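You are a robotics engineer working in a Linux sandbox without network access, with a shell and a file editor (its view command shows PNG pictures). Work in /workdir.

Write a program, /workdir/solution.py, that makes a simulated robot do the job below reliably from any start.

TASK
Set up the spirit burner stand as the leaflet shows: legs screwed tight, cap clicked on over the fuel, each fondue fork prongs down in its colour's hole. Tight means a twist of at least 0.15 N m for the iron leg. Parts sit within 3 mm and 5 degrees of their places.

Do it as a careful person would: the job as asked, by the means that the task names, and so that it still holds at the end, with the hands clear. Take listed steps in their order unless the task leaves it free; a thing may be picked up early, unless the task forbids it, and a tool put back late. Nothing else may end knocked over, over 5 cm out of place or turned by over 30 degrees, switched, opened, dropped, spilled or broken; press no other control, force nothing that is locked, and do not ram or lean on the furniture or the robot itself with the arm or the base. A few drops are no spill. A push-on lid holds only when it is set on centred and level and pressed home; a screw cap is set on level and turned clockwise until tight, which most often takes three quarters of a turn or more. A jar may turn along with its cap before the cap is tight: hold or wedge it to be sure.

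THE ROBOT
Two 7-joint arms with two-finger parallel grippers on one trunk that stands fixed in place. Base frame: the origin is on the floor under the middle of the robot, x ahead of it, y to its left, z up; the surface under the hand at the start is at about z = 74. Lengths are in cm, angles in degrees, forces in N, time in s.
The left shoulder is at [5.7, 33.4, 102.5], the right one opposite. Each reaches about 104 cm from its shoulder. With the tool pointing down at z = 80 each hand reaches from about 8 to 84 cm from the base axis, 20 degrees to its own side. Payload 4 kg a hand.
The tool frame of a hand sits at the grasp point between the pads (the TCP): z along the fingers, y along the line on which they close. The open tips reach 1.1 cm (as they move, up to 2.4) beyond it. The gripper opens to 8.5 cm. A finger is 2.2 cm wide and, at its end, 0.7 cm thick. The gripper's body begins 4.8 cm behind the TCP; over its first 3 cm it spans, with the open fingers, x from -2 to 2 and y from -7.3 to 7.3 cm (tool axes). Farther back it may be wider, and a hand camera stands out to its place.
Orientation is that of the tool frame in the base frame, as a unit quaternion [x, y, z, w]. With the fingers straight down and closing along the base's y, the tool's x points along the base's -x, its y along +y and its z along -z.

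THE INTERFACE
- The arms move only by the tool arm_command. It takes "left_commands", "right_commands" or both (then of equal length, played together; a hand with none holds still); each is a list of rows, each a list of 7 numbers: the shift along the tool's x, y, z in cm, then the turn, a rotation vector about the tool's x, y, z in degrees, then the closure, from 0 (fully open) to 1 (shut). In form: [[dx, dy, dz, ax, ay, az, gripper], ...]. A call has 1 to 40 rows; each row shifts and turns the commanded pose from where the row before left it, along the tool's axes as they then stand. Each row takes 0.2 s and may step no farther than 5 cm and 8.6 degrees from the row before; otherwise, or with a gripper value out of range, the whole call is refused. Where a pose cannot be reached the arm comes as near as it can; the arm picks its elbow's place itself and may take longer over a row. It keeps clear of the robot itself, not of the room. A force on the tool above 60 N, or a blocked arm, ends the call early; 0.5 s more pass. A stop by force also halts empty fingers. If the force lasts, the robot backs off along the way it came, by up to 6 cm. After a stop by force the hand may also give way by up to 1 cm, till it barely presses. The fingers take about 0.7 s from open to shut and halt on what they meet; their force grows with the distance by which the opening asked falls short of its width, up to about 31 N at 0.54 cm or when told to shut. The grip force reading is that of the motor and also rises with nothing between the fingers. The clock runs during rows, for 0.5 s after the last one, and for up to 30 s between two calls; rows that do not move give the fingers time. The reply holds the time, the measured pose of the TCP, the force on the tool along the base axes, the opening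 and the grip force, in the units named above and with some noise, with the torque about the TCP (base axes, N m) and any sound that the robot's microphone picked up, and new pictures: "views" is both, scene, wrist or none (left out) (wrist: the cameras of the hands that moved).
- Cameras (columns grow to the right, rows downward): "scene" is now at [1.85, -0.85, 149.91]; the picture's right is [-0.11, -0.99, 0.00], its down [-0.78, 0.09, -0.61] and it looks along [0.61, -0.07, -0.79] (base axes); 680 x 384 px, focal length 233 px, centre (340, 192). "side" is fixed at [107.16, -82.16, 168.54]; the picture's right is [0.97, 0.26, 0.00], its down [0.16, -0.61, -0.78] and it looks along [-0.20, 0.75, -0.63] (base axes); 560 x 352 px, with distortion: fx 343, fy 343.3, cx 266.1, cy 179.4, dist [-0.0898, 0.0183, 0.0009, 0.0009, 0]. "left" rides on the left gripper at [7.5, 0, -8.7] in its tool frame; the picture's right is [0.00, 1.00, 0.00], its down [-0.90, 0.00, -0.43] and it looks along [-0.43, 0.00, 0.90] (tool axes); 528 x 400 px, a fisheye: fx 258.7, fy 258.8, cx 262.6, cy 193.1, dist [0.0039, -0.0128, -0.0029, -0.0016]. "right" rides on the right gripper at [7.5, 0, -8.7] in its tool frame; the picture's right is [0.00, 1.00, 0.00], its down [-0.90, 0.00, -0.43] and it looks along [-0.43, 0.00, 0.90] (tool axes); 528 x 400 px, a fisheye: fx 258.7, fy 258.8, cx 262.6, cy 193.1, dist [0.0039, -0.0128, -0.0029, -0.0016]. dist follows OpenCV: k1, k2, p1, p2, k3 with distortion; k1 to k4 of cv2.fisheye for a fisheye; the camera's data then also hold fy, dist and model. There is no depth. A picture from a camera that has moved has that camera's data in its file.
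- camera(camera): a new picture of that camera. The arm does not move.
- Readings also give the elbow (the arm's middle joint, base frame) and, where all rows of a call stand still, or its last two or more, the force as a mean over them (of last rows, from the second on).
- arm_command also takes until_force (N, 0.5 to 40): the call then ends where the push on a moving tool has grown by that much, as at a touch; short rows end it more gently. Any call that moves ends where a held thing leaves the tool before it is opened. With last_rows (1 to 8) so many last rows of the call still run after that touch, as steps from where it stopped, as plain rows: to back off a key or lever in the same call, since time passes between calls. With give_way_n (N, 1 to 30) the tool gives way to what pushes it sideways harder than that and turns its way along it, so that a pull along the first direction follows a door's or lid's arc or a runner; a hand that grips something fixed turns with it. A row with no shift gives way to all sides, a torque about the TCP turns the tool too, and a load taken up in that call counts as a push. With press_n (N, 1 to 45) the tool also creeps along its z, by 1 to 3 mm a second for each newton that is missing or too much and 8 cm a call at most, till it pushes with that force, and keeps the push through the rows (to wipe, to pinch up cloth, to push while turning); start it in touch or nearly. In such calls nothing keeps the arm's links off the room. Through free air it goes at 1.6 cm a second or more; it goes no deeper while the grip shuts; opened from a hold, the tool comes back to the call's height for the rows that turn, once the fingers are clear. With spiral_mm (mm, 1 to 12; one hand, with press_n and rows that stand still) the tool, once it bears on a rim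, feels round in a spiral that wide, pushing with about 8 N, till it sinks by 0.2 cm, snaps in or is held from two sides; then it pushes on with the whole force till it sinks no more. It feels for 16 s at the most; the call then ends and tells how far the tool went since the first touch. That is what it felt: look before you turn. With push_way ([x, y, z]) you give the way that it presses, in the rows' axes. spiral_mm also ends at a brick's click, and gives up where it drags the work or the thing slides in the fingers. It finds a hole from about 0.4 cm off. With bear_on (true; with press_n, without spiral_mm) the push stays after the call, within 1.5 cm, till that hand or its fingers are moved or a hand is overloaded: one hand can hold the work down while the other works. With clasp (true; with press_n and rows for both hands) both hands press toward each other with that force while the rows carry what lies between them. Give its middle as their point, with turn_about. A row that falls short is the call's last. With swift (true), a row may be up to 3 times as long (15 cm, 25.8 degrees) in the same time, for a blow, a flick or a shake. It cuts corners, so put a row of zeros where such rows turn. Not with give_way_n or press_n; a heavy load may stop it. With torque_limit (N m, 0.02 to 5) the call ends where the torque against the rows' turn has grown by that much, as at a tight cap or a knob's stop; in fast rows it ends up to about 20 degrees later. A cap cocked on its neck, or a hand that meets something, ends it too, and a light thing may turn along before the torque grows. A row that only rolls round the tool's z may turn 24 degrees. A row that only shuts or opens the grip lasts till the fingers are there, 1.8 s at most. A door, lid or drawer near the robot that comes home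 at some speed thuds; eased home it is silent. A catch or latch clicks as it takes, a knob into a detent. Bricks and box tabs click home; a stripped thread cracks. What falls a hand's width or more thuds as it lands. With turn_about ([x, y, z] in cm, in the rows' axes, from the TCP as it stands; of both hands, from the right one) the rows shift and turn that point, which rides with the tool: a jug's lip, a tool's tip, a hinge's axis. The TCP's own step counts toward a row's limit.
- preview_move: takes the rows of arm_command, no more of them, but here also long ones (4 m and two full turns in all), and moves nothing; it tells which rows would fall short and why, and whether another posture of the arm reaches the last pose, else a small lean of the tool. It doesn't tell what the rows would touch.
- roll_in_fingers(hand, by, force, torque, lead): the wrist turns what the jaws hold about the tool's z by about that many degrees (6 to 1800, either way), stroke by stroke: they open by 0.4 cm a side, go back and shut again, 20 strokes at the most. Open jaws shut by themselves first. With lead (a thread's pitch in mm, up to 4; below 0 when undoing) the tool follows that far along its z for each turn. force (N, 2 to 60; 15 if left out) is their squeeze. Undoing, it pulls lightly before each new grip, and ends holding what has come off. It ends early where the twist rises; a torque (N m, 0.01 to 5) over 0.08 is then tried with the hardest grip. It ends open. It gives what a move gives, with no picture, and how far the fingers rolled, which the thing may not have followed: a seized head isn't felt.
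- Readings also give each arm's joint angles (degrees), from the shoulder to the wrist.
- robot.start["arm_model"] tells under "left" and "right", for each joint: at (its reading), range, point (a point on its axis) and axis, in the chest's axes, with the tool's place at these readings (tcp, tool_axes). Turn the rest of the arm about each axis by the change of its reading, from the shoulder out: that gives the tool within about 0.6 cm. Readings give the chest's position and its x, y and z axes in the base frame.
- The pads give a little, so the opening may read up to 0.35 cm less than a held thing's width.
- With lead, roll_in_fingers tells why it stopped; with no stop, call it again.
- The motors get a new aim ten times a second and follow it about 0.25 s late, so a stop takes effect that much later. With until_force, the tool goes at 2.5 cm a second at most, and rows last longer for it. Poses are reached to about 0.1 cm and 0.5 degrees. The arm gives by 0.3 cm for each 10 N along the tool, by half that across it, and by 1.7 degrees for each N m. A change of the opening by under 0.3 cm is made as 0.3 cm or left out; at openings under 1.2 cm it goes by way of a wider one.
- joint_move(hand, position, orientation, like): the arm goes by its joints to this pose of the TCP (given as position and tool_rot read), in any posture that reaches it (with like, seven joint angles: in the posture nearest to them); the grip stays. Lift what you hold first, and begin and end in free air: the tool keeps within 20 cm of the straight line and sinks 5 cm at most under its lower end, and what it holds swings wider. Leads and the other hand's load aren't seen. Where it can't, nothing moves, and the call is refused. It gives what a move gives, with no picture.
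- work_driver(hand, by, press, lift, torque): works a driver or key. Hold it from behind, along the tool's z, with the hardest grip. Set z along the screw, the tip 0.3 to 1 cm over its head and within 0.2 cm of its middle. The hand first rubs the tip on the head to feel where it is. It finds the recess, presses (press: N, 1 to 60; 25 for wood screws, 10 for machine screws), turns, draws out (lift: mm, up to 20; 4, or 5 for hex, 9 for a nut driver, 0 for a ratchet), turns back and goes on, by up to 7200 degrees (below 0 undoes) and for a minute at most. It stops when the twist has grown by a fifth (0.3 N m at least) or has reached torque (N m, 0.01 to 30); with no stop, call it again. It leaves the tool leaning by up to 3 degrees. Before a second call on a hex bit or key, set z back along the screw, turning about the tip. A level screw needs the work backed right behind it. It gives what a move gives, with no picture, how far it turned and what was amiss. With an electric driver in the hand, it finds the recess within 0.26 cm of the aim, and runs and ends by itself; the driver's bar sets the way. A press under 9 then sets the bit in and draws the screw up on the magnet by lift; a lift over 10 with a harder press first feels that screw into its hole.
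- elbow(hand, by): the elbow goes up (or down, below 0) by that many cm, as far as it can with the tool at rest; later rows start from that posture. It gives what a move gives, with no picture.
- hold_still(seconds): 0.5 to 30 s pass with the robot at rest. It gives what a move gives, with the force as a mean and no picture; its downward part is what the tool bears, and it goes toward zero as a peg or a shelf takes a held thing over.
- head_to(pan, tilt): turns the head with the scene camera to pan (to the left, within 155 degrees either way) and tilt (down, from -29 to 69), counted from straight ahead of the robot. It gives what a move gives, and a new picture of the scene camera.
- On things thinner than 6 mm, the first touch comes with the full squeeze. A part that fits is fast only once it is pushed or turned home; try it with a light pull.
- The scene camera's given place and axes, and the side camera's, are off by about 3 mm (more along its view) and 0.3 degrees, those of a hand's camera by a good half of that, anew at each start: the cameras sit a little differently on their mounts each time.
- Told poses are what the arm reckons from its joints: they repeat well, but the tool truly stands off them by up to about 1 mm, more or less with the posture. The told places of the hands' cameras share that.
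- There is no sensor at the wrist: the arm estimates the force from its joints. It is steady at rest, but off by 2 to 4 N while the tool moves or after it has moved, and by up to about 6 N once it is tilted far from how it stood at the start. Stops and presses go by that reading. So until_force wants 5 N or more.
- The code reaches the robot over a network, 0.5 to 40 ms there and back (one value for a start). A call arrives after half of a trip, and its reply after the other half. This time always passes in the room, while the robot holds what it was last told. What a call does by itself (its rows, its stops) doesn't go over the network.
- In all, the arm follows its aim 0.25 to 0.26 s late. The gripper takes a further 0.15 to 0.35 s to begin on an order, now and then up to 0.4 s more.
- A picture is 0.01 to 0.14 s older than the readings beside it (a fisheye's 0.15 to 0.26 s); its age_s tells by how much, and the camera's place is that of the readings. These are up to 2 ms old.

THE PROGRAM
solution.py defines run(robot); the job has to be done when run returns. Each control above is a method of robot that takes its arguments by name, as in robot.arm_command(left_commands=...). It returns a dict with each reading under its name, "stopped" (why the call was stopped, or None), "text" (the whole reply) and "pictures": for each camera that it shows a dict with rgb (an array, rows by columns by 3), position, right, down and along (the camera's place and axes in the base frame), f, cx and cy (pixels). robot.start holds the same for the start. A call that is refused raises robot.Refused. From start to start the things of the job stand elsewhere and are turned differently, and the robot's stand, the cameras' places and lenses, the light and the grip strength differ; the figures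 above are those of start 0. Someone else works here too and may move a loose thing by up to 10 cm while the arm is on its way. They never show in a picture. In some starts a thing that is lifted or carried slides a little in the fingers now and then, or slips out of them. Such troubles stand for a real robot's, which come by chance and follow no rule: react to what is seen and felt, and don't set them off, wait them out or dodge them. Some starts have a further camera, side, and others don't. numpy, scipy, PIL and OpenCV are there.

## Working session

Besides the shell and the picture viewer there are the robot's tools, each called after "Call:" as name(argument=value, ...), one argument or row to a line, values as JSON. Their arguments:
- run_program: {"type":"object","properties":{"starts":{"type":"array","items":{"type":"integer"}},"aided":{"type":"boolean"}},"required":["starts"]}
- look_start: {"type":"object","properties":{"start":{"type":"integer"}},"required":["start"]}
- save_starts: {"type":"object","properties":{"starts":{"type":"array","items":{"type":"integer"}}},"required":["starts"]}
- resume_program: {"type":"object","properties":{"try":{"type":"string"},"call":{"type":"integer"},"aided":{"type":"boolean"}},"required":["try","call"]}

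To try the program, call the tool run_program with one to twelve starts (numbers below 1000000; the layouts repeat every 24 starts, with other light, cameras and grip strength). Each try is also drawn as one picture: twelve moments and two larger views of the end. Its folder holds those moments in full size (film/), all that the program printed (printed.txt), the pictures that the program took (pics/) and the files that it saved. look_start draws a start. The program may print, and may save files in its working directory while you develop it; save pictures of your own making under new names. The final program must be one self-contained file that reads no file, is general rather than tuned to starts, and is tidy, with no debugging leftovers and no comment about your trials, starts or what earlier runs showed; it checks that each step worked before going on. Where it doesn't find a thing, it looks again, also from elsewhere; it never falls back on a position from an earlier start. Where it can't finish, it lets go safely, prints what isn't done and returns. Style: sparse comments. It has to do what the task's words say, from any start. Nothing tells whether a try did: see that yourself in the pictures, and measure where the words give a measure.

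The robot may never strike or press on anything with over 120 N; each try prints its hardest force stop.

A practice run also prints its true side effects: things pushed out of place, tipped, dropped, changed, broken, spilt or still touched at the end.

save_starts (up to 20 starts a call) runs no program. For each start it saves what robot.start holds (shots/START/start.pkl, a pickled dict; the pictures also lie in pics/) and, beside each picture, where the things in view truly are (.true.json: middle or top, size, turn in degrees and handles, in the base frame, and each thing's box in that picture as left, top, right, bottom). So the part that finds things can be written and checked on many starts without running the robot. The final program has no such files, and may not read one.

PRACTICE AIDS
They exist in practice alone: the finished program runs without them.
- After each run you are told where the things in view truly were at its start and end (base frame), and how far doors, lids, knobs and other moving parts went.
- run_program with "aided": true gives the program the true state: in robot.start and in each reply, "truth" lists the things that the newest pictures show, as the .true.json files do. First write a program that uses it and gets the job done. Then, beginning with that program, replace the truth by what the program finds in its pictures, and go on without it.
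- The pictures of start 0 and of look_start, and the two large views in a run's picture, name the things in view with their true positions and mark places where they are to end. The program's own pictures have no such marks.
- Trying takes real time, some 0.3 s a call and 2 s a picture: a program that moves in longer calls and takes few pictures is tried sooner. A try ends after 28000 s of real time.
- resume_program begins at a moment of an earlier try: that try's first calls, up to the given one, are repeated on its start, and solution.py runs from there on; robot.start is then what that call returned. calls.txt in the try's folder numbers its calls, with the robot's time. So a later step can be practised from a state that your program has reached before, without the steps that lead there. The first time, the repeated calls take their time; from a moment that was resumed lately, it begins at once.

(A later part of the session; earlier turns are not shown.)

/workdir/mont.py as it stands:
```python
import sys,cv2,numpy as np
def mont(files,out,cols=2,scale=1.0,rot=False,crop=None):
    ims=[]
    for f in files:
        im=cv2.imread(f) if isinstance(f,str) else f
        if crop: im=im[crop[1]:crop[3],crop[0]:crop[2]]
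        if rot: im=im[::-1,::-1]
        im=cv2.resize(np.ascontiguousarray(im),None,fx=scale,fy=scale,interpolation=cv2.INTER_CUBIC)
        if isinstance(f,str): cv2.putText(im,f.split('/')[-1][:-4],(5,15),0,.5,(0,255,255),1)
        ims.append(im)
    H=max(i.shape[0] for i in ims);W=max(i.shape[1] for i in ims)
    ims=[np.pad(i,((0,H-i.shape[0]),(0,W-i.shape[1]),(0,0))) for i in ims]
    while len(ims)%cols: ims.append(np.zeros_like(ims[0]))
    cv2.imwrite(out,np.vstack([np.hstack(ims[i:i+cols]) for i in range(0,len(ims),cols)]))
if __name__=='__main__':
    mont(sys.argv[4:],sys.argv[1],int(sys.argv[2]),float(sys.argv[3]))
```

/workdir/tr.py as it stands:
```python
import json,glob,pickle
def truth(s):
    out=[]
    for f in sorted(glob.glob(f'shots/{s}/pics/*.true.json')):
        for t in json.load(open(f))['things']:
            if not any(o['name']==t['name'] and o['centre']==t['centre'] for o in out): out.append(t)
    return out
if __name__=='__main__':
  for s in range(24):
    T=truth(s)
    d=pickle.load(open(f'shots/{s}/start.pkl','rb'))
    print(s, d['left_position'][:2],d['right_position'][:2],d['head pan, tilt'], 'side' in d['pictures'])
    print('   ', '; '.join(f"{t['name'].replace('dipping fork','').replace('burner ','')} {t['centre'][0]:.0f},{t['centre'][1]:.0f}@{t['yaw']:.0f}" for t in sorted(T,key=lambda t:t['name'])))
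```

```bash
cd /workdir && cat src/l_job.py src/z_run.py vw.py t10.py; ls runs; cat runs/017_start15/log.txt
```

```text
class Step:
    """A part and its place on the anchor.

    It is lowered from rise, can first meet something at entry and is in when under leeway, all above that place.
    """

    def __init__(self, part, anchor, place, rise, entry, leeway, finish=None):
        self.part, self.anchor, self.place, self.finish = part, anchor, place, finish
        self.rise, self.entry, self.leeway = rise, entry, leeway

    def goal(self):
        return Goal(self.part.places(self.anchor.pose @ self.place), self.rise, isinstance(self.part, Leg))


class Job:
    def __init__(self, robot):
        self.link, self.world = Link(robot), World()
        self.arms = left, right = [Arm(hand, self.link, self.world) for hand in HANDS]
        left.other, right.other = right, left
        self.sight, self.chooser = Sight(self.world, self.arms), Chooser(self.world, self.arms)
        self.finder = Finder(self.link, self.world, self.arms, self.sight, self.chooser)
        self.handler = Handler(self.world, self.sight, self.chooser)
        world, board = self.world, self.world.board
        self.steps = [Step(world.cup, board, flat(2 * UP), 9, 0.7, 0.3),
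                      Step(world.tin, world.cup, flat(0.4 * UP), 9, 2.0, 0.9),
                      Step(world.cap, world.cup, flat(1.4 * UP), 9, 1.8, 0.7, self.click),
                      *(Step(leg, board, flat(stud + 0.4 * UP), 5, 0.4, 0.2, self.screw)
                        for leg, stud in zip(world.legs, Board.studs)),
                      Step(world.ring, board, flat(10.6 * UP), 4.5, 0.85, 0.35),
                      Step(world.pot, world.ring, flat(0.82 * UP), 4.5, 0.8, 0.3),
                      *(Step(fork, board, flat(Board.holes[fork.colour] - 4.5 * UP), 7.5, 4.5, 2.0) for fork in world.forks)]

    def run(self):
        tasks = [("look over the table", self.begin), ("bring the board within reach", self.fetch_board),
                 *((f"fit the {step.part.name}", lambda step=step: self.fit(step)) for step in self.steps)]
        for number, (name, task) in enumerate(tasks):
            if not self.insist(task):
                print("Not done:", "; ".join(name for name, _ in tasks[number:]))
                break
        self.insist(self.stand_clear)

    def insist(self, task, attempts=7):
        for _ in range(attempts):
            try:
                task()
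                return True
            except Failed as trouble:
                print(f"{self.link.readings['clock']:.0f} s: {trouble}")
                self.recover()
        return False

    def recover(self):
        for arm in self.arms:
            try:
                if arm.load:
                    self.put_aside(arm)
                elif not arm.is_parked:
                    arm.grip(max(arm.opening, min(arm.opening + 1.5, 8.5)))
                    arm.line(arm.pose.back(5), 1.5, until_force=12)
            except Failed as trouble:
                print(trouble)

    def put_aside(self, arm):
        part = arm.load.part
        arm.line(arm.pose + LIFT * UP, 1.0, until_force=12)
        part.sure = False
        self.handler.let_go(arm)

    def stand_clear(self):
        for arm in self.arms:
            arm.park()

    def begin(self):
        for arm in self.arms:
            if not arm.is_parked:
                arm.line(Pose(at_height(arm.pose.p, 107), arm.pose.R))
                arm.look()
        view = self.finder.head_view()
        for arm in self.arms:
            arm.look()
        self.sight.find_table(view)
        self.finder.refresh()
        self.finder.find(self.world.board)

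    def fetch_board(self):
        pass

    def way_to(self, step):
        """A transfer that takes the part to its place, after moving it to where that can be done."""
        part, chooser = step.part, self.chooser
        for _ in range(4):
            self.finder.find(part)
            goal, is_leg = step.goal(), isinstance(part, Leg)
            lies = is_leg and part.pose.z[2] < 0.7
            plan = None if lies else chooser.transfer(part, goal, True)
            if plan:
                return plan
            plan = chooser.staging(part, part.stood if is_leg else part.laid, lies, goal)
            plan = plan or lies and chooser.staging(part, part.laid, False)
            if not plan:
                break
            self.handler.move(part, plan)
        raise Failed(f"no way is found to bring the {part.name} to its place")

    def fit(self, step):
        part, world, handler = step.part, self.world, self.handler
        self.finder.refresh()
        self.finder.find(world.board)
        if part is world.pot:
            step.place = flat(step.place.p, world.board.pose.yaw + 230 - world.ring.pose.yaw)
        plan = self.way_to(step)
        arm, place = plan.arm, step.anchor.pose.inverse() @ plan.goal
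        handler.pick(part, plan)
        arm.travel(plan.above_goal)
        for attempt in range(4):
            self.aim(arm, step, place)
            if handler.lower(arm, step.anchor.pose @ place, step.entry) < step.leeway:
                break
            arm.line(arm.pose + (step.rise - step.entry) * UP)
        else:
            raise Failed(f"the {part.name} does not go into its place")
        if step.finish:
            step.finish(arm, step.anchor.pose @ place)
        seated = part.pose
        handler.let_go(arm)
        part.pose = Pose(at_height(seated.p, (step.anchor.pose @ place).p[2]), (step.anchor.pose @ place).R)
        self.verify(arm, step, step.anchor.pose @ place)

    def aim(self, arm, step, place):
        """Measures the held part and its place, from above it and again from close over it."""
        world, part, views = self.world, step.part, []
        for height in (None, step.entry + 1.0):
            if height is not None:
                self.handler.bring_to(arm, step.anchor.pose @ place + height * UP)
            view = arm.look()
            self.handler.check_load(arm, view)
            for solid in part.solids:
                view.hide(part.pose @ solid.skin())
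            views.append(view)
            for thing in dict.fromkeys([world.board, step.anchor]):
                fit = self.sight.fit(thing, views, thing.pose, [0.3, 0.3, 0, 0, 0, thing is world.board], NARROW, skip=[part])
                if fit.score > 0.5:
                    world.put(thing, fit.pose)
                elif thing is world.board and fit.count > 40:
                    world.board.sure = False
                    raise Failed("the board is not where it was")

    def verify(self, arm, step, goal):
        part, board = step.part, self.world.board
        view = arm.look()
        fit = self.sight.fit(board, [view], board.pose, [0.3, 0.3, 0, 0, 0, 1], NARROW)
        if not (self.sight.locate(part, view, 0) or self.finder.inspect(part, 3, 0)):
            part.sure = False
            raise Failed(f"the {part.name} is not seen in its place")
        part.home = board.pose.inverse() @ part.pose

    def click(self, arm, goal):
        for force in (32, 42):
            reply = arm.rows(np.zeros((8, 6)), press_n=force)
            if "snap" in reply["text"]:
                arm.line(arm.pose + 0.05 * UP)
                return
        raise Failed("the cap does not click")

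    def screw(self, arm, goal):
        for _ in range(2):
            reply = arm.call("roll_in_fingers", hand=arm.hand, by=1800, force=25, torque=0.22, lead=0.8)
            if "twist" in reply["text"]:
                return
        raise Failed("the leg does not get tight")


def run(robot):
    Job(robot).run()
from lib import *
def records(run):
    f=open(glob.glob(f'/workdir/runs/{run}*')[0]+'/views.pkl','rb');img=None;out=[]
    while True:
        try: r=pickle.load(f)
        except EOFError: return out
        if r['png'] is not None: img=r['png']
        r['png']=img;out.append(r)
def view_of(r,mask=True):
    v=View.__new__(View);v.rgb=cv2.imdecode(r['png'],1).astype(np.float32);v.pose=Pose(*r['cam']);v.tool=Pose(*r['tool']);v.focal,v.centre,v.lens=r['lens'];v.free=cv2.imdecode(r['free'],0);return v
def world_of(r):
    w=World()
    for t in w.things:
        if t.name in r['world']: t.pose=Pose(*r['world'][t.name]);t.sure=True
    return w,[t for t in w.things if t.name==r['name']][0]
def draw(v,pose,edges,found,label,px=480,full=False,gain=1.3):
    E=pose@edges[:,:3];found=np.zeros(len(E),bool) if found is None or len(found)!=len(E) else found
    P=v.project(E) if len(E) else np.array([[264,200.]]);c=(P.min(0)+P.max(0))/2;r=int(np.ptp(P,axis=0).max()/2*1.15+14)
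    if full or r>170: c,r=(264,264),264
    S=max(1,round(px/2/r));im=show(v,[],S,gain)
    cs,_=cv2.findContours(cv2.resize(v.free,None,fx=S,fy=S,interpolation=cv2.INTER_NEAREST),cv2.RETR_LIST,cv2.CHAIN_APPROX_NONE);cv2.drawContours(im,cs,-1,(255,120,0),1)
    for u,k in zip(P,found): x,y=np.round((u+.5)*S-1).astype(int);cv2.rectangle(im,(x,y),(x+1,y+1),(0,255,0) if k else (0,0,255),-1)
    im=np.pad(im,((300*S,)*2,(300*S,)*2,(0,0)));x,y=((np.array(c)-r+300)*S).astype(int);im=cv2.resize(im[y:y+2*r*S,x:x+2*r*S],(px,px),interpolation=cv2.INTER_AREA)
    cv2.putText(im,label,(4,16),0,.5,(0,255,255),1);return im
if __name__=='__main__':
    R=records(sys.argv[1]);ims=[]
    for a in sys.argv[2:]:
        full=a.endswith('f');n,_,name=a.rstrip('f').partition(':')
        rs=[r for r in R if r['n']==int(n) and name in r['name']]
        r=rs[-1] if name else rs[0]
        ims.append(draw(view_of(r),Pose(*r['pose']),r['edges'],r['found'],f"{r['n']} {r['name']} {r['score']:.2f}",480 if len(sys.argv)>5 else 640,full))
    mont(ims,'v/a.png',min(4,len(ims)))
from lib import *
class FL:
    def __init__(s,st): s.readings=dict(st)
def world(s):
    w=World();fill(w,truth(s))
    for k in (s+24,s+48):
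        for t in (w.leaflet,w.rest):
            if t.pose is None and k<64: t.pose=getattr(fill(World(),truth(k)),'leaflet' if t is w.leaflet else 'rest').pose
    if w.rest.pose is None: w.rest.pose=flat(at_height(np.mean([f.pose@(13*UP) for f in w.forks],0),74),bearing(w.forks[0].pose.z))
    L=FL(start(s));A=[Arm(h,L,w) for h in HANDS];A[0].other,A[1].other=A[1],A[0]
    for a in A: L.readings[a.hand+'_joint angles']=a.planner.parked
    w.low,w.high=vec(24,-62),vec(104,62)
    return w,A,Chooser(w,A)
if __name__=='__main__':
  for s in map(int,sys.argv[1:]):
    w,A,C=world(s);B=w.board.pose;out=[];t0=time.time()
    steps=[(w.cup,flat([0,0,2]),9),(w.tin,flat([0,0,2.4]),9),(w.cap,flat([0,0,3.4]),9),*[(l,flat(p),5) for l,p in zip(w.legs,Board.studs)],(w.ring,flat([0,0,10.53]),4),(w.pot,flat([0,0,11.35],230),4),*[(f,flat(Board.holes[f.colour]-4*UP),7) for f in w.forks]]
    for part,home,rise in steps:
        tw=isinstance(part,Leg);G=Goal(part.places(B@home),rise,tw);o=''
        for hop in range(3):
            ly=tw and part.pose.z[2]<.7
            p=None if ly else C.transfer(part,G,True)
            if p: o+=f'{p.arm.hand[0]}{p.cost:.1f}';break
            p=C.staging(part,part.stood if tw else part.laid,ly,G)
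            if not p and ly: p=C.staging(part,part.laid,False)
            if not p: o+='FAIL';break
            o+=p.arm.hand[0].upper()+'>';part.pose=p.goal
        part.pose=B@home;out.append(o)
    print(s,'L' if w.leaflet.pose else '-',B.p[:2].round(),' '.join(out),f'{time.time()-t0:.0f}s',flush=True)
002_start1
004_start10
005_start10
006_start14
006_start15
006_start39
009_start15
010_start15
011_start15
012_start15
013_start15
014_start15
015_start0
015_start1
016_start17
016_start19
016_start28
016_start31
016_start35
016_start44
017_start15
[14s c16] survey unsure: [('board', [47.0, 1.0]), ('burner cup', [66.0, -12.0]), ('fuel tin', [76.0, -33.0]), ('burner cap', [54.0, -41.0]), ('leg 1', [39.0, 26.0]), ('leg 2', [50.0, 26.0]), ('leg 3', [80.0, 22.0]), ('pot ring', [49.0, 42.0]), ('caquelon', [76.0, 46.0]), ('red fork', [55.0, -19.0]), ('yellow fork', [54.0, -23.0]), ('green fork', [54.0, -27.0]), ('blue fork', [53.0, -32.0])] missing: []
[21s c19]   locate burner cap True 0.83/84 at [ 53.44 -40.35  76.2 ] by [-0.67  0.61  0.  ] 0.0deg
[26s c22]   locate fuel tin True 0.70/96 at [ 74.96 -32.22  76.8 ] by [-0.95  0.54  0.  ] 0.0deg
[30s c25]   locate blue fork True 0.88/111 at [ 52.37 -30.91  75.91] by [-0.75  0.68 -0.19] 0.6deg
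[32s c28]   locate green fork True 0.73/81 at [ 52.96 -26.77  75.89] by [-0.77  0.58 -0.21] 0.4deg
[34s c31]   locate yellow fork True 0.81/110 at [ 53.6  -22.67  76.47] by [-0.65  0.51  0.37] 0.1deg
[36s c34]   locate red fork True 0.88/112 at [ 54.2  -18.47  75.89] by [-0.86  0.5  -0.21] 0.9deg
[40s c37]   locate burner cup True 0.84/121 at [ 66.15 -11.69  76.  ] by [ 0.62  0.08 -0.  ] 0.0deg
[45s c40]   locate board True 0.96/377 at [46.65  1.56 76.  ] by [-0.57  0.23  0.  ] 0.1deg
[55s c46]   locate leg 3 True 0.87/187 at [79.09 21.57 75.25] by [-0.44 -0.44 -0.  ] 3.8deg
[62s c49]   locate leg 2 True 0.93/158 at [49.14 26.18 75.25] by [-0.95 -0.15 -0.  ] 2.0deg
[65s c52]   locate leg 1 True 0.92/162 at [38.81 25.76 75.25] by [-0.24 -0.62 -0.  ] 5.1deg
[73s c55]   locate pot ring True 1.00/202 at [48.39 41.74 74.  ] by [-0.17 -0.03 -0.  ] 0.5deg
[79s c58]   locate caquelon True 0.90/205 at [75.88 46.4  80.  ] by [-0.12 -0.04 -0.  ] 1.5deg
[84s c61] survey unsure: [] missing: []
[84s c61] grasp burner cup right cost 3.2 tilt 0 to [44.14  5.88 76.  ]
[92s c66]   locate burner cup True 0.88/121 at [ 66.17 -11.63  76.  ] by [0.03 0.06 0.  ] 0.0deg
[97s c69]   locate burner cup True 0.88/121 at [ 66.17 -11.65  76.  ] by [-0.   -0.02  0.  ] 0.0deg
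[100s c72]   locate burner cup True 0.77/121 at [ 66.2  -11.69  76.  ] by [ 0.03 -0.04  0.  ] 0.0deg
[105s c77]   grasped 4.88
[107s c80]     fit burner cup hand 0.84/83 [ 0.23 -0.01 -0.09  0.02 -6.37  0.  ] sd [0.05 0.02 0.07 0.48 0.67 0.5 ]
[111s c84]     fit burner cup hand 0.81/83 [ 0.03 -0.   -0.03  0.01 -0.12  0.  ] sd [0.04 0.02 0.06 0.48 0.62 0.5 ]
[111s c84]     fit burner cup hand 0.80/83 [ 0.01 -0.   -0.    0.   -0.02 -0.  ] sd [0.02 0.02 0.03 0.2  0.27 0.2 ]
[111s c84]     fit board aim 0.93/202 [-0.04 -0.01 -0.   -0.   -0.   -0.04] sd [0.02 0.01 0.   0.   0.   0.14]
[116s c87]     fit burner cup hand 0.81/81 [ 0.02 -0.03 -0.15 -0.02  5.12 -0.  ] sd [0.04 0.02 0.06 0.44 0.84 0.5 ]
[116s c87]     fit board aim 0.89/335 [ 0.02 -0.   -0.   -0.   -0.    0.07] sd [0.01 0.01 0.   0.   0.   0.11]
[121s c93]   LOWERED burner cup 0.86 off [0.02 0.06] F [-0.2  0.2  1.8]
[123s c96]     fit burner cup hand 0.87/83 [ 0.02  0.03  0.07 -0.01 -7.1   0.  ] sd [0.04 0.02 0.06 0.47 0.59 0.5 ]
[123s c96]     fit board aim 0.94/188 [-0.02  0.   -0.   -0.   -0.    0.03] sd [0.02 0.01 0.   0.   0.   0.15]
[128s c99]     fit burner cup hand 0.77/83 [ 0.08  0.01 -0.07 -0.06 -1.77 -0.01] sd [0.05 0.02 0.06 0.47 1.01 0.5 ]
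[128s c99]     fit burner cup hand 0.70/84 [ 0.01  0.03 -0.   -0.   -0.02 -0.  ] sd [0.02 0.02 0.03 0.2  0.29 0.2 ]
[128s c99]     fit board aim 0.89/318 [ 0.02 -0.01 -0.   -0.   -0.    0.05] sd [0.01 0.01 0.   0.   0.   0.11]
[134s c105]   LOWERED burner cup 0.44 off [-0.06 -0.01] F [-1.7  1.2  0.1]
< truncated lines 292-308 >
...c141] grasp burner cup left cost 2.9 tilt 0 to [44.12  5.86 76.  ]
[183s c145]   locate burner cup True 0.79/94 at [43.95  5.8  78.  ] by [-0.04  0.01  0.  ] 0.0deg
[187s c148]   locate burner cup True 0.84/94 at [43.97  5.8  78.  ] by [ 0.02 -0.    0.  ] 0.0deg
[190s c151]   locate burner cup True 0.65/94 at [43.97  5.79 78.  ] by [-0.01 -0.01  0.  ] 0.0deg
[195s c156]   grasped 4.88
[198s c159]     fit burner cup hand 0.96/83 [-0.03  0.   -0.06  0.01 -0.39  0.  ] sd [0.04 0.01 0.06 0.4  0.49 0.5 ]
[198s c159]     fit burner cup hand 0.96/84 [-0.05 -0.   -0.    0.   -0.04 -0.  ] sd [0.02 0.01 0.03 0.19 0.26 0.2 ]
[200s c162]     fit burner cup hand 0.99/83 [ 0.01  0.   -0.02 -0.   -0.25 -0.  ] sd [0.04 0.01 0.05 0.4  0.46 0.5 ]
[200s c162]     fit burner cup hand 0.99/84 [-0.    0.   -0.   -0.   -0.06 -0.  ] sd [0.02 0.01 0.03 0.19 0.25 0.2 ]
[200s c162]     fit board aim 0.90/306 [-0.13 -0.04 -0.    0.    0.    0.  ] sd [0.01 0.01 0.   0.   0.   0.07]
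[204s c165]     fit burner cup hand 0.98/83 [ 0.06  0.   -0.1  -0.02  0.06 -0.  ] sd [0.04 0.02 0.06 0.41 0.49 0.5 ]
[204s c165]     fit burner cup hand 0.81/84 [ 0.01 -0.   -0.   -0.    0.04  0.  ] sd [0.02 0.01 0.03 0.19 0.26 0.2 ]
[204s c165]     fit board aim 0.82/503 [ 0.   -0.02 -0.    0.    0.   -0.04] sd [0.01 0.01 0.   0.   0.   0.06]
[211s c171]   LOWERED burner cup 0.16 off [ 0.02 -0.01] F [-0.2 -0.4  1.4]
[214s c175]   locate burner cup True 0.77/94 at [44.02  5.85 78.  ] by [0.   0.05 0.  ] 0.0deg
[214s c175] DONE burner cup [-0.02  0.04  2.  ] 60.0 lean 0.0
[221s c179] survey unsure: [] missing: []
[221s c179] grasp fuel tin right cost 4.0 tilt 0 to [44.02  5.85 76.4 ]
[231s c184]   locate fuel tin True 0.57/96 at [ 75.04 -32.25  76.8 ] by [ 0.08 -0.03  0.  ] 0.0deg
[234s c187]   locate fuel tin True 0.50/96 at [ 75.03 -32.25  76.8 ] by [-0.01 -0.    0.  ] 0.0deg
[238s c190]   locate fuel tin True 0.55/96 at [ 74.99 -32.24  76.8 ] by [-0.04  0.01  0.  ] 0.0deg
[242s c195]   grasped 4.07
[244s c198]     fit fuel tin hand 0.59/61 [-0.08 -0.01  0.01 -0.04 -1.51 -0.  ] sd [0.14 0.02 0.17 0.46 1.75 0.5 ]
[244s c198]     fit fuel tin hand 0.57/61 [-0.05 -0.01 -0.01 -0.   -0.09 -0.  ] sd [0.03 0.02 0.03 0.2  0.29 0.2 ]
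[248s c201]     fit fuel tin hand 0.54/61 [-0.   -0.01 -0.01  0.07 -0.65  0.  ] sd [0.14 0.02 0.17 0.46 1.74 0.5 ]
[248s c201]     fit fuel tin hand 0.54/61 [-0.   -0.01 -0.01  0.01 -0.06  0.  ] sd [0.03 0.02 0.03 0.2  0.29 0.2 ]
[248s c201]     fit board aim 0.84/239 [ 0.17  0.08  0.    0.   -0.   -0.11] sd [0.01 0.02 0.   0.   0.   0.1 ]
[248s c201]     fit burner cup aim 0.56/64 [-0.05  0.01  0.   -0.    0.   -0.  ] sd [0.03 0.03 0.   0.   0.   0.  ]
[252s c204]     fit fuel tin hand 0.87/62 [-0.03  0.    0.02 -0.02 -1.11 -0.  ] sd [0.12 0.02 0.15 0.45 1.49 0.5 ]
[252s c204]     fit fuel tin hand 0.87/61 [-0.    0.   -0.01 -0.   -0.08 -0.  ] sd [0.02 0.02 0.03 0.2  0.28 0.2 ]
[252s c204]     fit board aim 0.88/465 [ 0.    0.01  0.    0.   -0.    0.07] sd [0.01 0.01 0.   0.   0.   0.07]
[252s c204]     fit burner cup aim 0.57/102 [ 0.01 -0.01  0.    0.    0.   -0.  ] sd [0.02 0.02 0.   0.   0.   0.  ]
[259s c210]   LOWERED fuel tin 0.61 off [0.06 0.04] F [0.2 0.3 1.4]
[263s c214]   locate fuel tin True 0.84/96 at [44.28  6.01 79.2 ] by [0.07 0.03 0.  ] 0.0deg
[263s c214] DONE fuel tin [-0.04  0.16  2.4 ] 120.0 lean 0.0
[272s c218] survey unsure: [] missing: []
[272s c218] grasp burner cap right cost 3.1 tilt 0 to [44.15  5.94 77.4 ]
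[277s c222]   locate burner cap True 0.92/84 at [ 53.49 -40.33  76.2 ] by [0.06 0.02 0.  ] 0.0deg
[280s c225]   locate burner cap True 0.89/84 at [ 53.46 -40.39  76.2 ] by [-0.03 -0.06  0.  ] 0.0deg
[283s c228]   locate burner cap True 0.79/84 at [ 53.48 -40.46  76.2 ] by [ 0.01 -0.07  0.  ] 0.0deg
[288s c233]   grasped 5.68
[290s c236]     fit burner cap hand 0.66/62 [ 0.04 -0.01  0.03 -0.09 -0.74 -0.  ] sd [0.12 0.02 0.13 0.42 1.33 0.5 ]
[290s c236]     fit burner cap hand 0.66/62 [ 0.07 -0.01 -0.   -0.01 -0.08 -0.  ] sd [0.03 0.03 0.03 0.19 0.27 0.2 ]
[295s c240]     fit burner cap hand 0.76/62 [ 0.11  0.03 -0.12  0.05  0.14  0.  ] sd [0.11 0.02 0.11 0.42 1.15 0.5 ]
[295s c240]     fit burner cap hand 0.79/62 [ 0.02  0.02 -0.01 -0.   -0.12  0.  ] sd [0.03 0.02 0.03 0.2  0.27 0.2 ]
[295s c240]     fit board aim 0.80/219 [-0.1  -0.02  0.    0.   -0.   -0.03] sd [0.02 0.02 0.   0.   0.   0.13]
[295s c240]     fit burner cup aim 0.42/48 [-0.08  0.1   0.    0.   -0.   -0.  ] sd [0.05 0.05 0.   0.   0.   0.  ]
[299s c243]     fit burner cap hand 0.74/62 [ 0.12  0.01 -0.15 -0.03  0.36  0.  ] sd [0.1  0.02 0.11 0.42 1.1  0.5 ]
[299s c243]     fit burner cap hand 0.71/62 [-0.01  0.01 -0.01 -0.   -0.1   0.  ] sd [0.03 0.02 0.03 0.2  0.27 0.2 ]
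[299s c243]     fit board aim 0.79/352 [ 0.01 -0.   -0.   -0.   -0.    0.09] sd [0.01 0.01 0.   0.   0.   0.1 ]
[299s c243]     fit burner cup aim 0.41/54 [-0.08  0.11  0.    0.    0.   -0.  ] sd [0.05 0.04 0.   0.   0.   0.  ]
[306s c249]   LOWERED burner cap 1.08 off [0.03 0.1 ] F [-0.9 -0.7  1.9]
[308s c252]     fit burner cap hand 0.74/62 [ 0.1  -0.   -0.1   0.03  0.35 -0.  ] sd [0.1  0.02 0.11 0.42 1.13 0.5 ]
[308s c252]     fit burner cap hand 0.77/62 [ 0.02 -0.   -0.01 -0.01 -0.08 -0.  ] sd [0.03 0.02 0.03 0.19 0.27 0.2 ]
[308s c252]     fit board aim 0.85/195 [ 0.01 -0.    0.    0.   -0.   -0.04] sd [0.02 0.02 0.   0.   0.   0.14]
[308s c252]     fit burner cup aim 0.39/49 [-0.26  0.16  0.   -0.   -0.   -0.  ] sd [0.06 0.04 0.   0.   0.   0.  ]
[312s c255]     fit burner cap hand 0.74/62 [ 0.1  -0.   -0.12 -0.    0.37 -0.  ] sd [0.11 0.02 0.11 0.43 1.15 0.5 ]
[312s c255]     fit burner cap hand 0.76/62 [-0.    0.   -0.01 -0.   -0.07 -0.  ] sd [0.03 0.02 0.03 0.2  0.27 0.2 ]
[312s c255]     fit board aim 0.80/328 [ 0.    0.   -0.   -0.   -0.    0.05] sd [0.02 0.01 0.   0.   0.   0.1 ]
[312s c255]     fit burner cup aim 0.37/67 [-0.24  0.15  0.   -0.    0.   -0.  ] sd [0.05 0.03 0.   0.   0.   0.  ]
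[320s c261]   LOWERED burner cap 0.18 off [0.09 0.01] F [-0.6 -0.7  0. ]
[322s c262]   heard snap arm_command
[328s c267]   locate burner cap True 0.99/84 at [44.19  5.82 79.6 ] by [ 0.01 -0.04  0.  ] 0.0deg
[328s c267] DONE burner cap [0.09 0.06 3.4 ] 105.0 lean 0.0
[334s c271] survey unsure: [] missing: []
[334s c271] grasp leg 1 left cost 6.4 tilt 35 to [61. 15. 74.]
[344s c276]   locate leg 1 True 0.80/127 at [38.82 25.7  75.25] by [ 0.01 -0.06 -0.  ] 0.4deg
[348s c279]   locate leg 1 True 0.64/116 at [38.82 25.71 75.25] by [-0.01  0.01  0.  ] 0.0deg
[351s c282]   locate leg 1 True 0.50/106 at [38.8  25.77 75.25] by [-0.02  0.06  0.  ] 0.6deg
[356s c287]   grasped 2.6
[358s c290]     fit leg 1 hand 0.74/77 [ 0.61  0.   -0.83 -0.02  3.12 -0.03] sd [0.08 0.01 0.13 0.41 0.38 0.33]
[369s c294]     fit leg 1 hand 0.70/76 [ 0.04  0.   -0.08 -0.03 -0.28 -0.04] sd [0.08 0.01 0.12 0.41 0.4  0.34]
[369s c294]     fit leg 1 hand 0.71/76 [ 0.    0.   -0.01 -0.01 -0.15 -0.02] sd [0.03 0.01 0.03 0.18 0.23 0.16]
[377s c300]   LOWERED leg 1 -0.27 off [0.08 0.  ] F [-2.1  0.8 29.4]
[381s c304]   locate leg 1 True 0.82/122 at [61.12 15.   78.7 ] by [0.12 0.   0.  ] 0.0deg
[381s c304] grasp leg 1 left cost 2.4 tilt 0 to [49.62  9.08 76.4 ]
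[388s c309]   locate leg 1 True 0.59/112 at [61.15 15.09 78.7 ] by [ 0.03  0.08 -0.  ] 30.0deg
[388s c309] !! 388 s: the leg 1 has moved
[406s c315] survey unsure: [] missing: []
[406s c315] grasp leg 1 left cost 2.5 tilt 0 to [49.62  9.08 76.4 ]
[413s c320]   locate leg 1 True 0.82/110 at [61.07 15.01 78.7 ] by [-0.08 -0.08  0.  ] 0.0deg
[417s c323]   locate leg 1 True 0.73/117 at [61.05 14.97 78.7 ] by [-0.01 -0.04  0.  ] 0.0deg
[420s c326]   locate leg 1 True 0.77/129 at [61.05 14.96 78.7 ] by [ 0.   -0.01  0.  ] 0.0deg
[424s c331]   grasped 2.6
[427s c334]     fit leg 1 hand 0.77/102 [ 0.11  0.01 -0.14 -0.44 -0.5  -0.  ] sd [0.09 0.01 0.12 0.17 0.5  0.5 ]
[427s c334]     fit leg 1 hand 0.75/102 [ 0.01  0.02 -0.   -0.13  0.06  0.  ] sd [0.03 0.01 0.03 0.15 0.22 0.2 ]
[429s c337]     fit leg 1 hand 0.74/102 [ 0.08 -0.01 -0.18 -0.27 -0.18 -0.  ] sd [0.09 0.01 0.12 0.17 0.47 0.5 ]
[429s c337]     fit leg 1 hand 0.71/105 [-0.02  0.02 -0.01  0.01  0.11 -0.  ] sd [0.03 0.01 0.03 0.13 0.21 0.2 ]
[429s c337]     fit board aim 0.83/272 [-0.18  0.03 -0.    0.    0.    0.16] sd [0.02 0.02 0.   0.   0.   0.1 ]
[432s c340]     fit leg 1 hand 0.75/102 [ 0.15 -0.03 -0.23 -0.33 -0.42 -0.  ] sd [0.09 0.01 0.12 0.16 0.47 0.5 ]
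[432s c340]     fit board aim 0.82/489 [ 0.01 -0.01 -0.    0.    0.   -0.03] sd [0.01 0.01 0.   0.   0.   0.07]
[438s c346]   LOWERED leg 1 0.63 off [0.14 0.  ] F [-0.7  0.7  1.4]
[440s c349]     fit leg 1 hand 0.73/102 [-0.01 -0.    0.01 -0.09  0.   -0.  ] sd [0.09 0.01 0.12 0.16 0.45 0.5 ]
[440s c349]     fit leg 1 hand 0.75/102 [-0.    0.    0.   -0.03 -0.02 -0.  ] sd [0.03 0.01 0.03 0.13 0.2  0.2 ]
[440s c349]     fit board aim 0.81/264 [ 0.03  0.02 -0.    0.    0.   -0.01] sd [0.02 0.02 0.   0.   0.   0.11]
[443s c352]     fit leg 1 hand 0.72/102 [ 0.02 -0.   -0.02 -0.03 -0.   -0.  ] sd [0.09 0.01 0.13 0.16 0.47 0.5 ]
[443s c352]     fit leg 1 hand 0.72/102 [ 0.01 -0.   -0.   -0.01  0.03 -0.  ] sd [0.03 0.01 0.03 0.13 0.21 0.2 ]
[443s c352]     fit board aim 0.80/491 [-0.02 -0.01 -0.    0.    0.    0.05] sd [0.01 0.01 0.   0.   0.   0.07]
[449s c358]   LOWERED leg 1 0.24 off [ 0.01 -0.05] F [ 0.4 -1.1  1.4]
[451s c361]     fit leg 1 hand 0.73/94 [-0.    0.02  0.03 -0.4  -4.55 -0.02] sd [0.1  0.01 0.14 0.17 0.5  0.5 ]
[451s c361]     fit board aim 0.78/273 [ 0.4   0.51 -0.    0.    0.   -0.81] sd [0.02 0.02 0.   0.   0.   0.09]
[454s c364]     fit leg 1 hand 0.68/94 [ 0.06 -0.01 -0.08 -0.16 -0.02 -0.01] sd [0.1  0.01 0.14 0.17 0.49 0.5 ]
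[454s c364]     fit leg 1 hand 0.68/94 [ 0.02  0.   -0.    0.02  0.    0.  ] sd [0.03 0.01 0.03 0.14 0.22 0.2 ]
[454s c364]     fit board aim 0.80/492 [ 0.01 -0.   -0.    0.   -0.   -0.07] sd [0.01 0.01 0.   0.   0.   0.07]
[460s c370]   LOWERED leg 1 0.23 off [-0.03 -0.04] F [ 0.1 -1.9  1.6]
[462s c373]     fit leg 1 hand 0.74/84 [ 0.06 -0.   -0.04 -0.44 -5.61 -0.06] sd [0.1  0.02 0.15 0.2  0.46 0.5 ]
[462s c373]     fit board aim 0.78/280 [ 0.53  0.59 -0.    0.   -0.   -1.08] sd [0.02 0.02 0.   0.   0.   0.11]
[465s c376]     fit leg 1 hand 0.72/85 [ 0.04 -0.   -0.09 -0.03  0.21 -0.01] sd [0.1  0.01 0.14 0.19 0.45 0.49]
[465s c376]     fit leg 1 hand 0.71/84 [ 0.01 -0.   -0.   -0.02  0.05 -0.01] sd [0.03 0.01 0.03 0.14 0.21 0.2 ]
[465s c376]     fit board aim 0.78/490 [ 0.03  0.03 -0.    0.    0.   -0.21] sd [0.01 0.01 0.   0.   0.   0.07]
[471s c382]   LOWERED leg 1 0.31 off [-0.12 -0.01] F [-0.2  0.7  1.8]
[472s c383] !! 472 s: the leg 1 does not go into its place
[482s c390] survey unsure: [('leg 1', [53.0, 3.0])] missing: []
[491s c395]   locate leg 1 True 0.81/155 at [52.68  2.84 77.25] by [-0.11 -0.2  -0.  ] 9.1deg
[491s c395] grasp leg 1 left cost 5.3 tilt 15 to [64.   17.   75.25]
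[496s c399]   locate leg 1 True 0.78/165 at [52.67  2.83 77.25] by [-0.01 -0.01 -0.  ] 0.3deg
[500s c402]   locate leg 1 True 0.73/158 at [52.72  2.87 77.25] by [ 0.05  0.03 -0.  ] 0.1deg
[503s c405]   locate leg 1 True 0.73/127 at [52.7   2.78 77.25] by [-0.02 -0.08  0.  ] 0.1deg
[507s c410]   grasped 2.53
[510s c413]     fit leg 1 hand 0.83/100 [ 0.06 -0.01 -0.19 -0.02  1.11  0.09] sd [0.05 0.01 0.09 0.49 0.82 0.2 ]
[510s c413]     fit leg 1 hand 0.79/101 [-0.04 -0.01 -0.01 -0.01 -0.03  0.02] sd [0.02 0.01 0.03 0.2  0.27 0.14]
[513s c417]     fit leg 1 hand 0.80/101 [-0.01 -0.    0.01 -0.01 -0.2   0.03] sd [0.06 0.01 0.1  0.49 0.84 0.2 ]
[513s c417]     fit leg 1 hand 0.79/101 [-0.   -0.    0.   -0.   -0.03  0.02] sd [0.02 0.01 0.03 0.2  0.26 0.14]
[520s c423]   LOWERED leg 1 -0.00 off [-0.02  0.01] F [ 0.2 -0.3  1.1]
[524s c427]   locate leg 1 True 0.91/160 at [63.97 12.34 75.25] by [-0.03  0.04 -0.  ] 0.2deg
[524s c427] grasp leg 1 left cost 6.3 tilt 25 to [64. 12. 74.]
[530s c432]   locate leg 1 True 0.92/142 at [63.99 12.29 75.25] by [ 0.02 -0.06  0.  ] 0.0deg
[534s c435]   locate leg 1 True 0.73/134 at [63.98 12.31 75.25] by [-0.02  0.03  0.  ] 0.1deg
[537s c438]   locate leg 1 True 0.66/120 at [63.97 12.31 75.25] by [-0.  0.  0.] 0.0deg
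[542s c443]   grasped 2.55
[544s c446]     fit leg 1 hand 0.68/91 [ 0.02 -0.02 -0.07 -0.08  0.33 -0.17] sd [0.1  0.01 0.15 0.46 0.52 0.27]
[544s c446]     fit leg 1 hand 0.63/90 [-0.02 -0.02 -0.   -0.03  0.   -0.06] sd [0.03 0.01 0.03 0.19 0.22 0.15]
[552s c450]     fit leg 1 hand 0.68/90 [ 0.09  0.01 -0.14 -0.03  0.49 -0.07] sd [0.1  0.01 0.15 0.46 0.5  0.27]
[552s c450]     fit leg 1 hand 0.68/91 [ 0.01  0.01 -0.   -0.01  0.01 -0.01] sd [0.03 0.01 0.03 0.19 0.21 0.16]
[560s c456]   LOWERED leg 1 0.02 off [0.07 0.05] F [-2.4 -1.9  2.7]
[563s c460]   locate leg 1 True 0.93/137 at [64.03 12.03 78.7 ] by [0.03 0.03 0.  ] 0.0deg
[563s c460] grasp leg 1 left cost 2.5 tilt 0 to [50.69 10.13 76.4 ]
[571s c465]   locate leg 1 True 0.73/110 at [64.04 12.04 78.7 ] by [0.01 0.01 0.  ] 0.0deg
[574s c468]   locate leg 1 True 0.68/117 at [63.99 12.02 78.7 ] by [-0.05 -0.02 -0.  ] 90.0deg
[574s c468] !! 574 s: the leg 1 has moved
[584s c474] survey unsure: [] missing: []
[584s c474] grasp leg 1 left cost 2.6 tilt 0 to [50.69 10.13 76.4 ]
[592s c479]   locate leg 1 True 0.74/111 at [64.05 12.04 78.7 ] by [0.05 0.02 0.  ] 0.0deg
[595s c482]   locate leg 1 True 0.75/118 at [64.02 12.01 78.7 ] by [-0.03 -0.03 -0.  ] 0.0deg
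[598s c485]   locate leg 1 True 0.75/129 at [64.03 11.99 78.7 ] by [ 0.01 -0.02  0.  ] 0.0deg
[602s c490]   grasped 2.55
[605s c493]     fit leg 1 hand 0.74/103 [ 0.04 -0.01 -0.   -0.11 -0.4  -0.  ] sd [0.1  0.01 0.13 0.17 0.51 0.5 ]
[605s c493]     fit leg 1 hand 0.78/103 [ 0.02 -0.    0.   -0.02 -0.05 -0.  ] sd [0.03 0.01 0.03 0.14 0.22 0.2 ]
[608s c496]     fit leg 1 hand 0.77/102 [ 0.09 -0.   -0.14 -0.17 -0.27 -0.  ] sd [0.09 0.01 0.12 0.16 0.45 0.5 ]
[608s c496]     fit leg 1 hand 0.80/103 [-0.    0.   -0.   -0.05  0.03 -0.  ] sd [0.03 0.01 0.03 0.13 0.21 0.2 ]
[608s c496]     fit board aim 0.77/248 [ 0.39  0.38 -0.    0.    0.   -0.11] sd [0.02 0.02 0.   0.   0.   0.11]
[611s c499]     fit leg 1 hand 0.76/102 [ 0.08 -0.   -0.12 -0.04 -0.23 -0.  ] sd [0.1  0.01 0.13 0.16 0.48 0.5 ]
[611s c499]     fit leg 1 hand 0.77/103 [-0.   -0.01 -0.   -0.03  0.07 -0.  ] sd [0.03 0.01 0.03 0.13 0.2  0.2 ]
[611s c499]     fit board aim 0.73/418 [-0.01  0.01 -0.    0.    0.   -0.03] sd [0.01 0.01 0.   0.   0.   0.08]
[617s c505]   LOWERED leg 1 0.06 off [-0.01 -0.08] F [ 0.2 -0.3  1.9]
[679s c506]   roll [51.18, 10.44, 83.51] ['fingers rolled: 800.0', 'strokes: 5']
[745s c507]   stopped roll_in_fingers the twist at the wrist rose to the torque asked for
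[745s c507]   roll [51.17, 10.44, 83.29] ['fingers rolled: 630.0', 'strokes: 6', 'stopped: the twist at the wrist rose to the torque asked for']
[749s c511]   locate leg 1 True 0.65/111 at [51.15 10.26 81.1 ] by [-0.11 -0.15  0.  ] 0.0deg
[749s c511] DONE leg 1 [0.25 6.34 2.4 ] 45.0 lean 0.0
```

```bash
cd /workdir && ls runs/017_start15 runs/017_start15/pics | head -30; sed -n 284,304p runs/017_start15/calls.txt | cut -c1-330; python vw.py 017 282 290 294 446; cat lib.py
```

```text
runs/017_start15:
calls.txt
film
film.png
log.txt
pics
printed.txt
solution.py
views.pkl

runs/017_start15/pics:
000_left.json
000_left.png
000_right.json
000_right.png
000_scene.json
000_scene.png
000_side.json
000_side.png
003_left.json
003_left.png
006_right.json
006_right.png
010_scene.json
010_scene.png
011_scene.json
011_scene.png
013_left.json
013_left.png
015_right.json
284 352.7 s arm_command
285 353.4 s arm_command
286 354.1 s arm_command
287 355.6 s arm_command
288 357.1 s arm_command
289 358.2 s hold_still
290 358.2 s camera
291 366.1 s joint_move
292 368.3 s joint_move
293 369.3 s hold_still
294 369.3 s camera
295 371.7 s arm_command
296 372.5 s arm_command
297 373.2 s arm_command
298 373.9 s arm_command
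299 374.6 s arm_command
300 376.7 s arm_command
301 378.5 s arm_command
302 379.8 s arm_command
303 380.8 s hold_still
304 380.8 s camera
import glob,pickle,json,time,sys,os
for _f in sorted(glob.glob('/workdir/src/[a-y]_*.py')): exec(compile(open(_f).read(),_f,'exec'))
np.set_printoptions(precision=3,suppress=True,linewidth=170)
from mont import mont
from tr import truth
def start(s): return pickle.load(open(f'/workdir/shots/{s}/start.pkl','rb'))
def loadpic(f):
    d=json.load(open(f[:-4]+'.json')); d={k:(np.array(v,float) if isinstance(v,list) else v) for k,v in d.items()}
    d['rgb']=cv2.imread(f)[:,:,::-1].copy(); return d
def show(view,pts=(),S=2,gain=1.0,crop=None,cols=((0,0,255),(0,255,0),(255,0,0),(255,0,255))):
    im=(255*(np.clip(view.rgb,0,255)/255)**(1/gain)).astype(np.uint8)[:,:,::-1]
    im=cv2.resize(im,None,fx=S,fy=S,interpolation=cv2.INTER_CUBIC)
    for k,P in enumerate(pts):
        for u in (view.project(P) if np.shape(P)[-1]==3 else np.array(P)):
            x,y=np.round((u+.5)*S-.5).astype(int)
            if 0<=x<im.shape[1]-1 and 0<=y<im.shape[0]-1: im[y:y+(2 if S>2 else 1),x:x+(2 if S>2 else 1)]=cols[k%4]
    if crop is not None:
        c,r=crop;x,y=np.clip(np.array(c)-r,0,None).astype(int)*S;im=im[y:y+2*r*S,x:x+2*r*S]
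    return im
def true_pose(t):
    c=np.array(t['centre'],float);n=t['name'];yaw=t['yaw']
    if n=='fondue board': return flat(at_height(c,t['foot_top_z'][0]),yaw)@Pose([-3.75,0,0])
    if 'dipping' in n:
        if t['tilt']>45: return lying(c+11*heading(yaw+90),yaw-90)
        return flat(c-11*UP,yaw)
    if n=='iron leg':
        if t['tilt']>45: return lying(c-4.7*heading(yaw),yaw)
        return flat(c-4.7*UP,yaw)
    if n=='fork rest': return flat(at_height(c,74),yaw+90)
    if 'leaflet' in n: return flat(at_height(c,74),yaw-90)@Pose([9.65,0,0])
    p=flat(c-t['size'][2]/2*UP,yaw)
    return p@Pose([-3.45,0,0]) if 'caquelon' in n else p
def fill(w,T):
    legs=iter(w.legs)
    for t in T:
        n=t['name']
        o={'fondue board':w.board,'burner cup':w.cup,'fuel tin':w.tin,'burner cap':w.cap,'pot ring':w.ring,'small caquelon':w.pot,'fork rest':w.rest}.get(n)
        if 'leaflet' in n:o=w.leaflet
        if n=='iron leg':o=next(legs)
        if 'dipping' in n:o=[f for f in w.forks if n.startswith(f.colour)][0]
        if o is not None:o.pose=true_pose(t)
    return w
```

View /workdir/v/a.png

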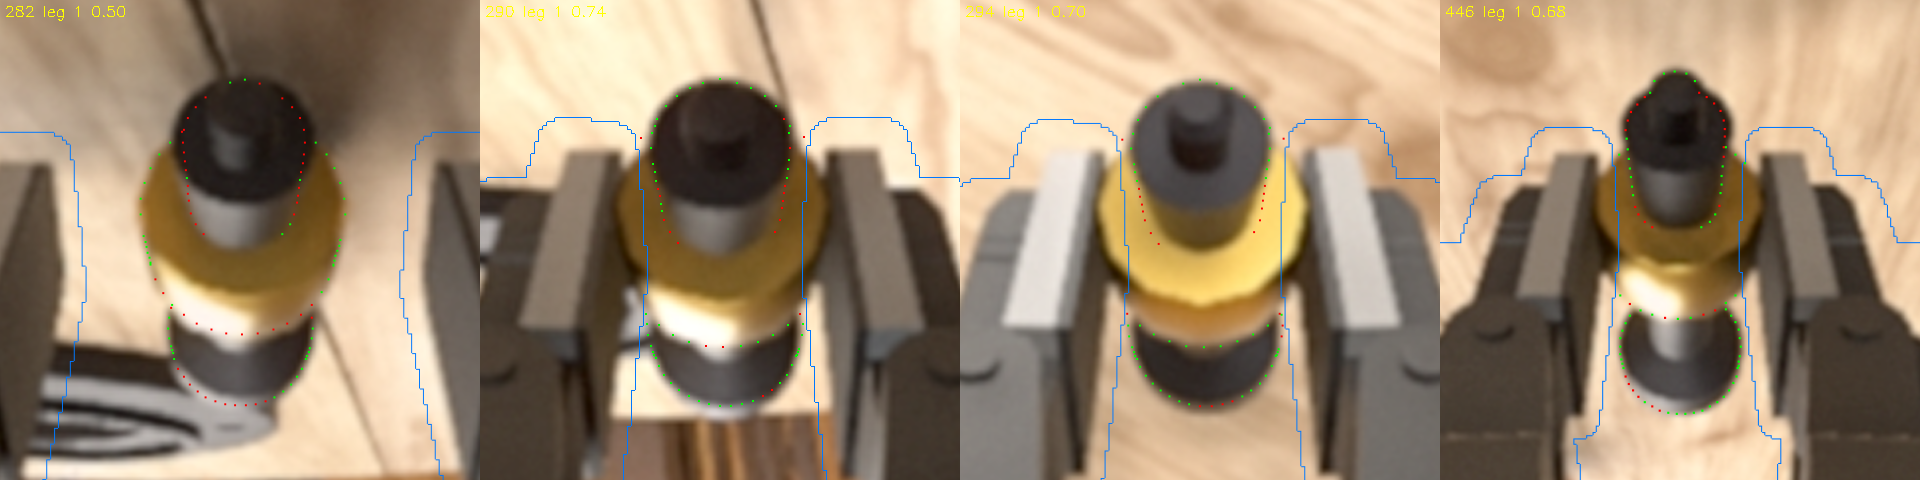

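```bash
cd /workdir && python vw.py 017 405 427 320 326 && cat tune.py
```

```text
from lib import *
def looks():
    for d,P,n,pic,m in pickle.load(open('looks.pkl','rb')):
        w=World()
        for t in w.things:
            if t.name in P: t.pose=Pose(*P[t.name])
        yield d,w,n,View(pic,Pose(*m),8.5)
def tune(make,P,items,slack,reaches=(6,4,3,2,2,2),prior=.3,bias=.25):
    """items: [view,pose,in_sight]"""
    keys=list(P);p0=np.array([P[k] for k in keys],float);p=p0.copy();n=len(p);xs=np.zeros((len(items),7));sp=np.maximum(np.r_[slack,bias],1e-5)
    for reach in reaches:
        rows=[]
        for i,(v,pose0,ins) in enumerate(items):
            pose=nudged(pose0,xs[i],np.eye(3));eye=pose.inverse()@v.pose.p
            out=lambda e,p=p:make(dict(zip(keys,p)),e)
            E=out(eye);tag=lambda e:np.c_[E,np.arange(len(E))]
            J,miss,wt,ed=Fit.measure(v,tag,pose0,xs[i],np.eye(3),reach,ins)
            idx=ed[:,12].astype(int);pix,nor,*_=edge_profiles(v,E,pose,reach);G=np.zeros((len(idx),n))
            for k in range(n):
                for h in(1e-4,-1e-4):
                    E2=out(eye,p+h*np.eye(n)[k])
                    if len(E2)==len(E): G[:,k]=((v.project(pose@E2[:,:3])-pix)*nor).sum(1)[idx]/h;break
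            G[np.abs(G)>300]=0
            rows.append((J,G,miss,wt))
        st=np.zeros_like(xs);dp=np.zeros(n)
        for sc in np.geomspace(max(reach/2,.6),.45,6):
            H=np.eye(n)/prior**2;b=-(p-p0)/prior**2;back=[]
            for i,(J,G,miss,wt) in enumerate(rows):
                w=wt/(1+((miss-J@st[i]-G@dp)/sc)**2)**2
                A=np.linalg.inv(J.T@(J*w[:,None])+np.diag(sp**-2.));B=J.T@(G*w[:,None]);c=J.T@(w*miss)-xs[i]/sp**2
                H+=G.T@(G*w[:,None])-B.T@A@B;b+=G.T@(w*miss)-B.T@A@c;back.append((A,B,c))
            dp=np.linalg.solve(H,b);st=np.array([A@(c-B@dp) for A,B,c in back])
        res=np.concatenate([(np.abs(m-J@s-G@dp)<1)&(w>.15) for (J,G,m,w),s in zip(rows,st)])
        xs+=st;p=p+dp
    sd=np.sqrt(np.diag(np.linalg.inv(H)))
    print(len(items),'views score',res.mean().round(3),' '.join(f'{k}={a:.3f}({s:.3f})' for k,a,s in zip(keys,p,sd)));print('pose mean',xs.mean(0),'sd',xs.std(0))
    return dict(zip(keys,p)),[nudged(it[1],x,np.eye(3)) for it,x in zip(items,xs)]
def items_of(cls,far=38,cone=48,only=None):
    out=[]
    for d,w,n,v in looks():
        for t in w.known():
            if isinstance(t,cls) and norm(t.centre-v.pose.p)<far and between(t.centre-v.pose.p,v.pose.z)<cone and v.sees(v.project(t.centre[None]))[0] and (only is None or only(t)):
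                out.append([v,t.pose,lambda p,e,w=w,t=t:w.in_sight(p,e,[t])])
    return out
def overlay(make,P,items,poses,mid,rad,k=12,cols=4,px=450):
    ims=[]
    for (v,_,ins),pose in list(zip(items,poses))[::max(1,len(items)//k)][:k]:
        f=Fit([v],lambda e:make(P,e),pose,[.02]*6,(2,),in_sight=ins);E=f.pose@f.edges[:,:3];c=pose@mid;r=int(rad*260/norm(c-v.pose.p))+6
        if f.count>7: ims.append(cv2.resize(show(v,[E[~f.found],E[f.found]],6,1.4,(v.project(c),r)),(px,px),interpolation=cv2.INTER_AREA))
    mont(ims,'v/a.png',cols)
```

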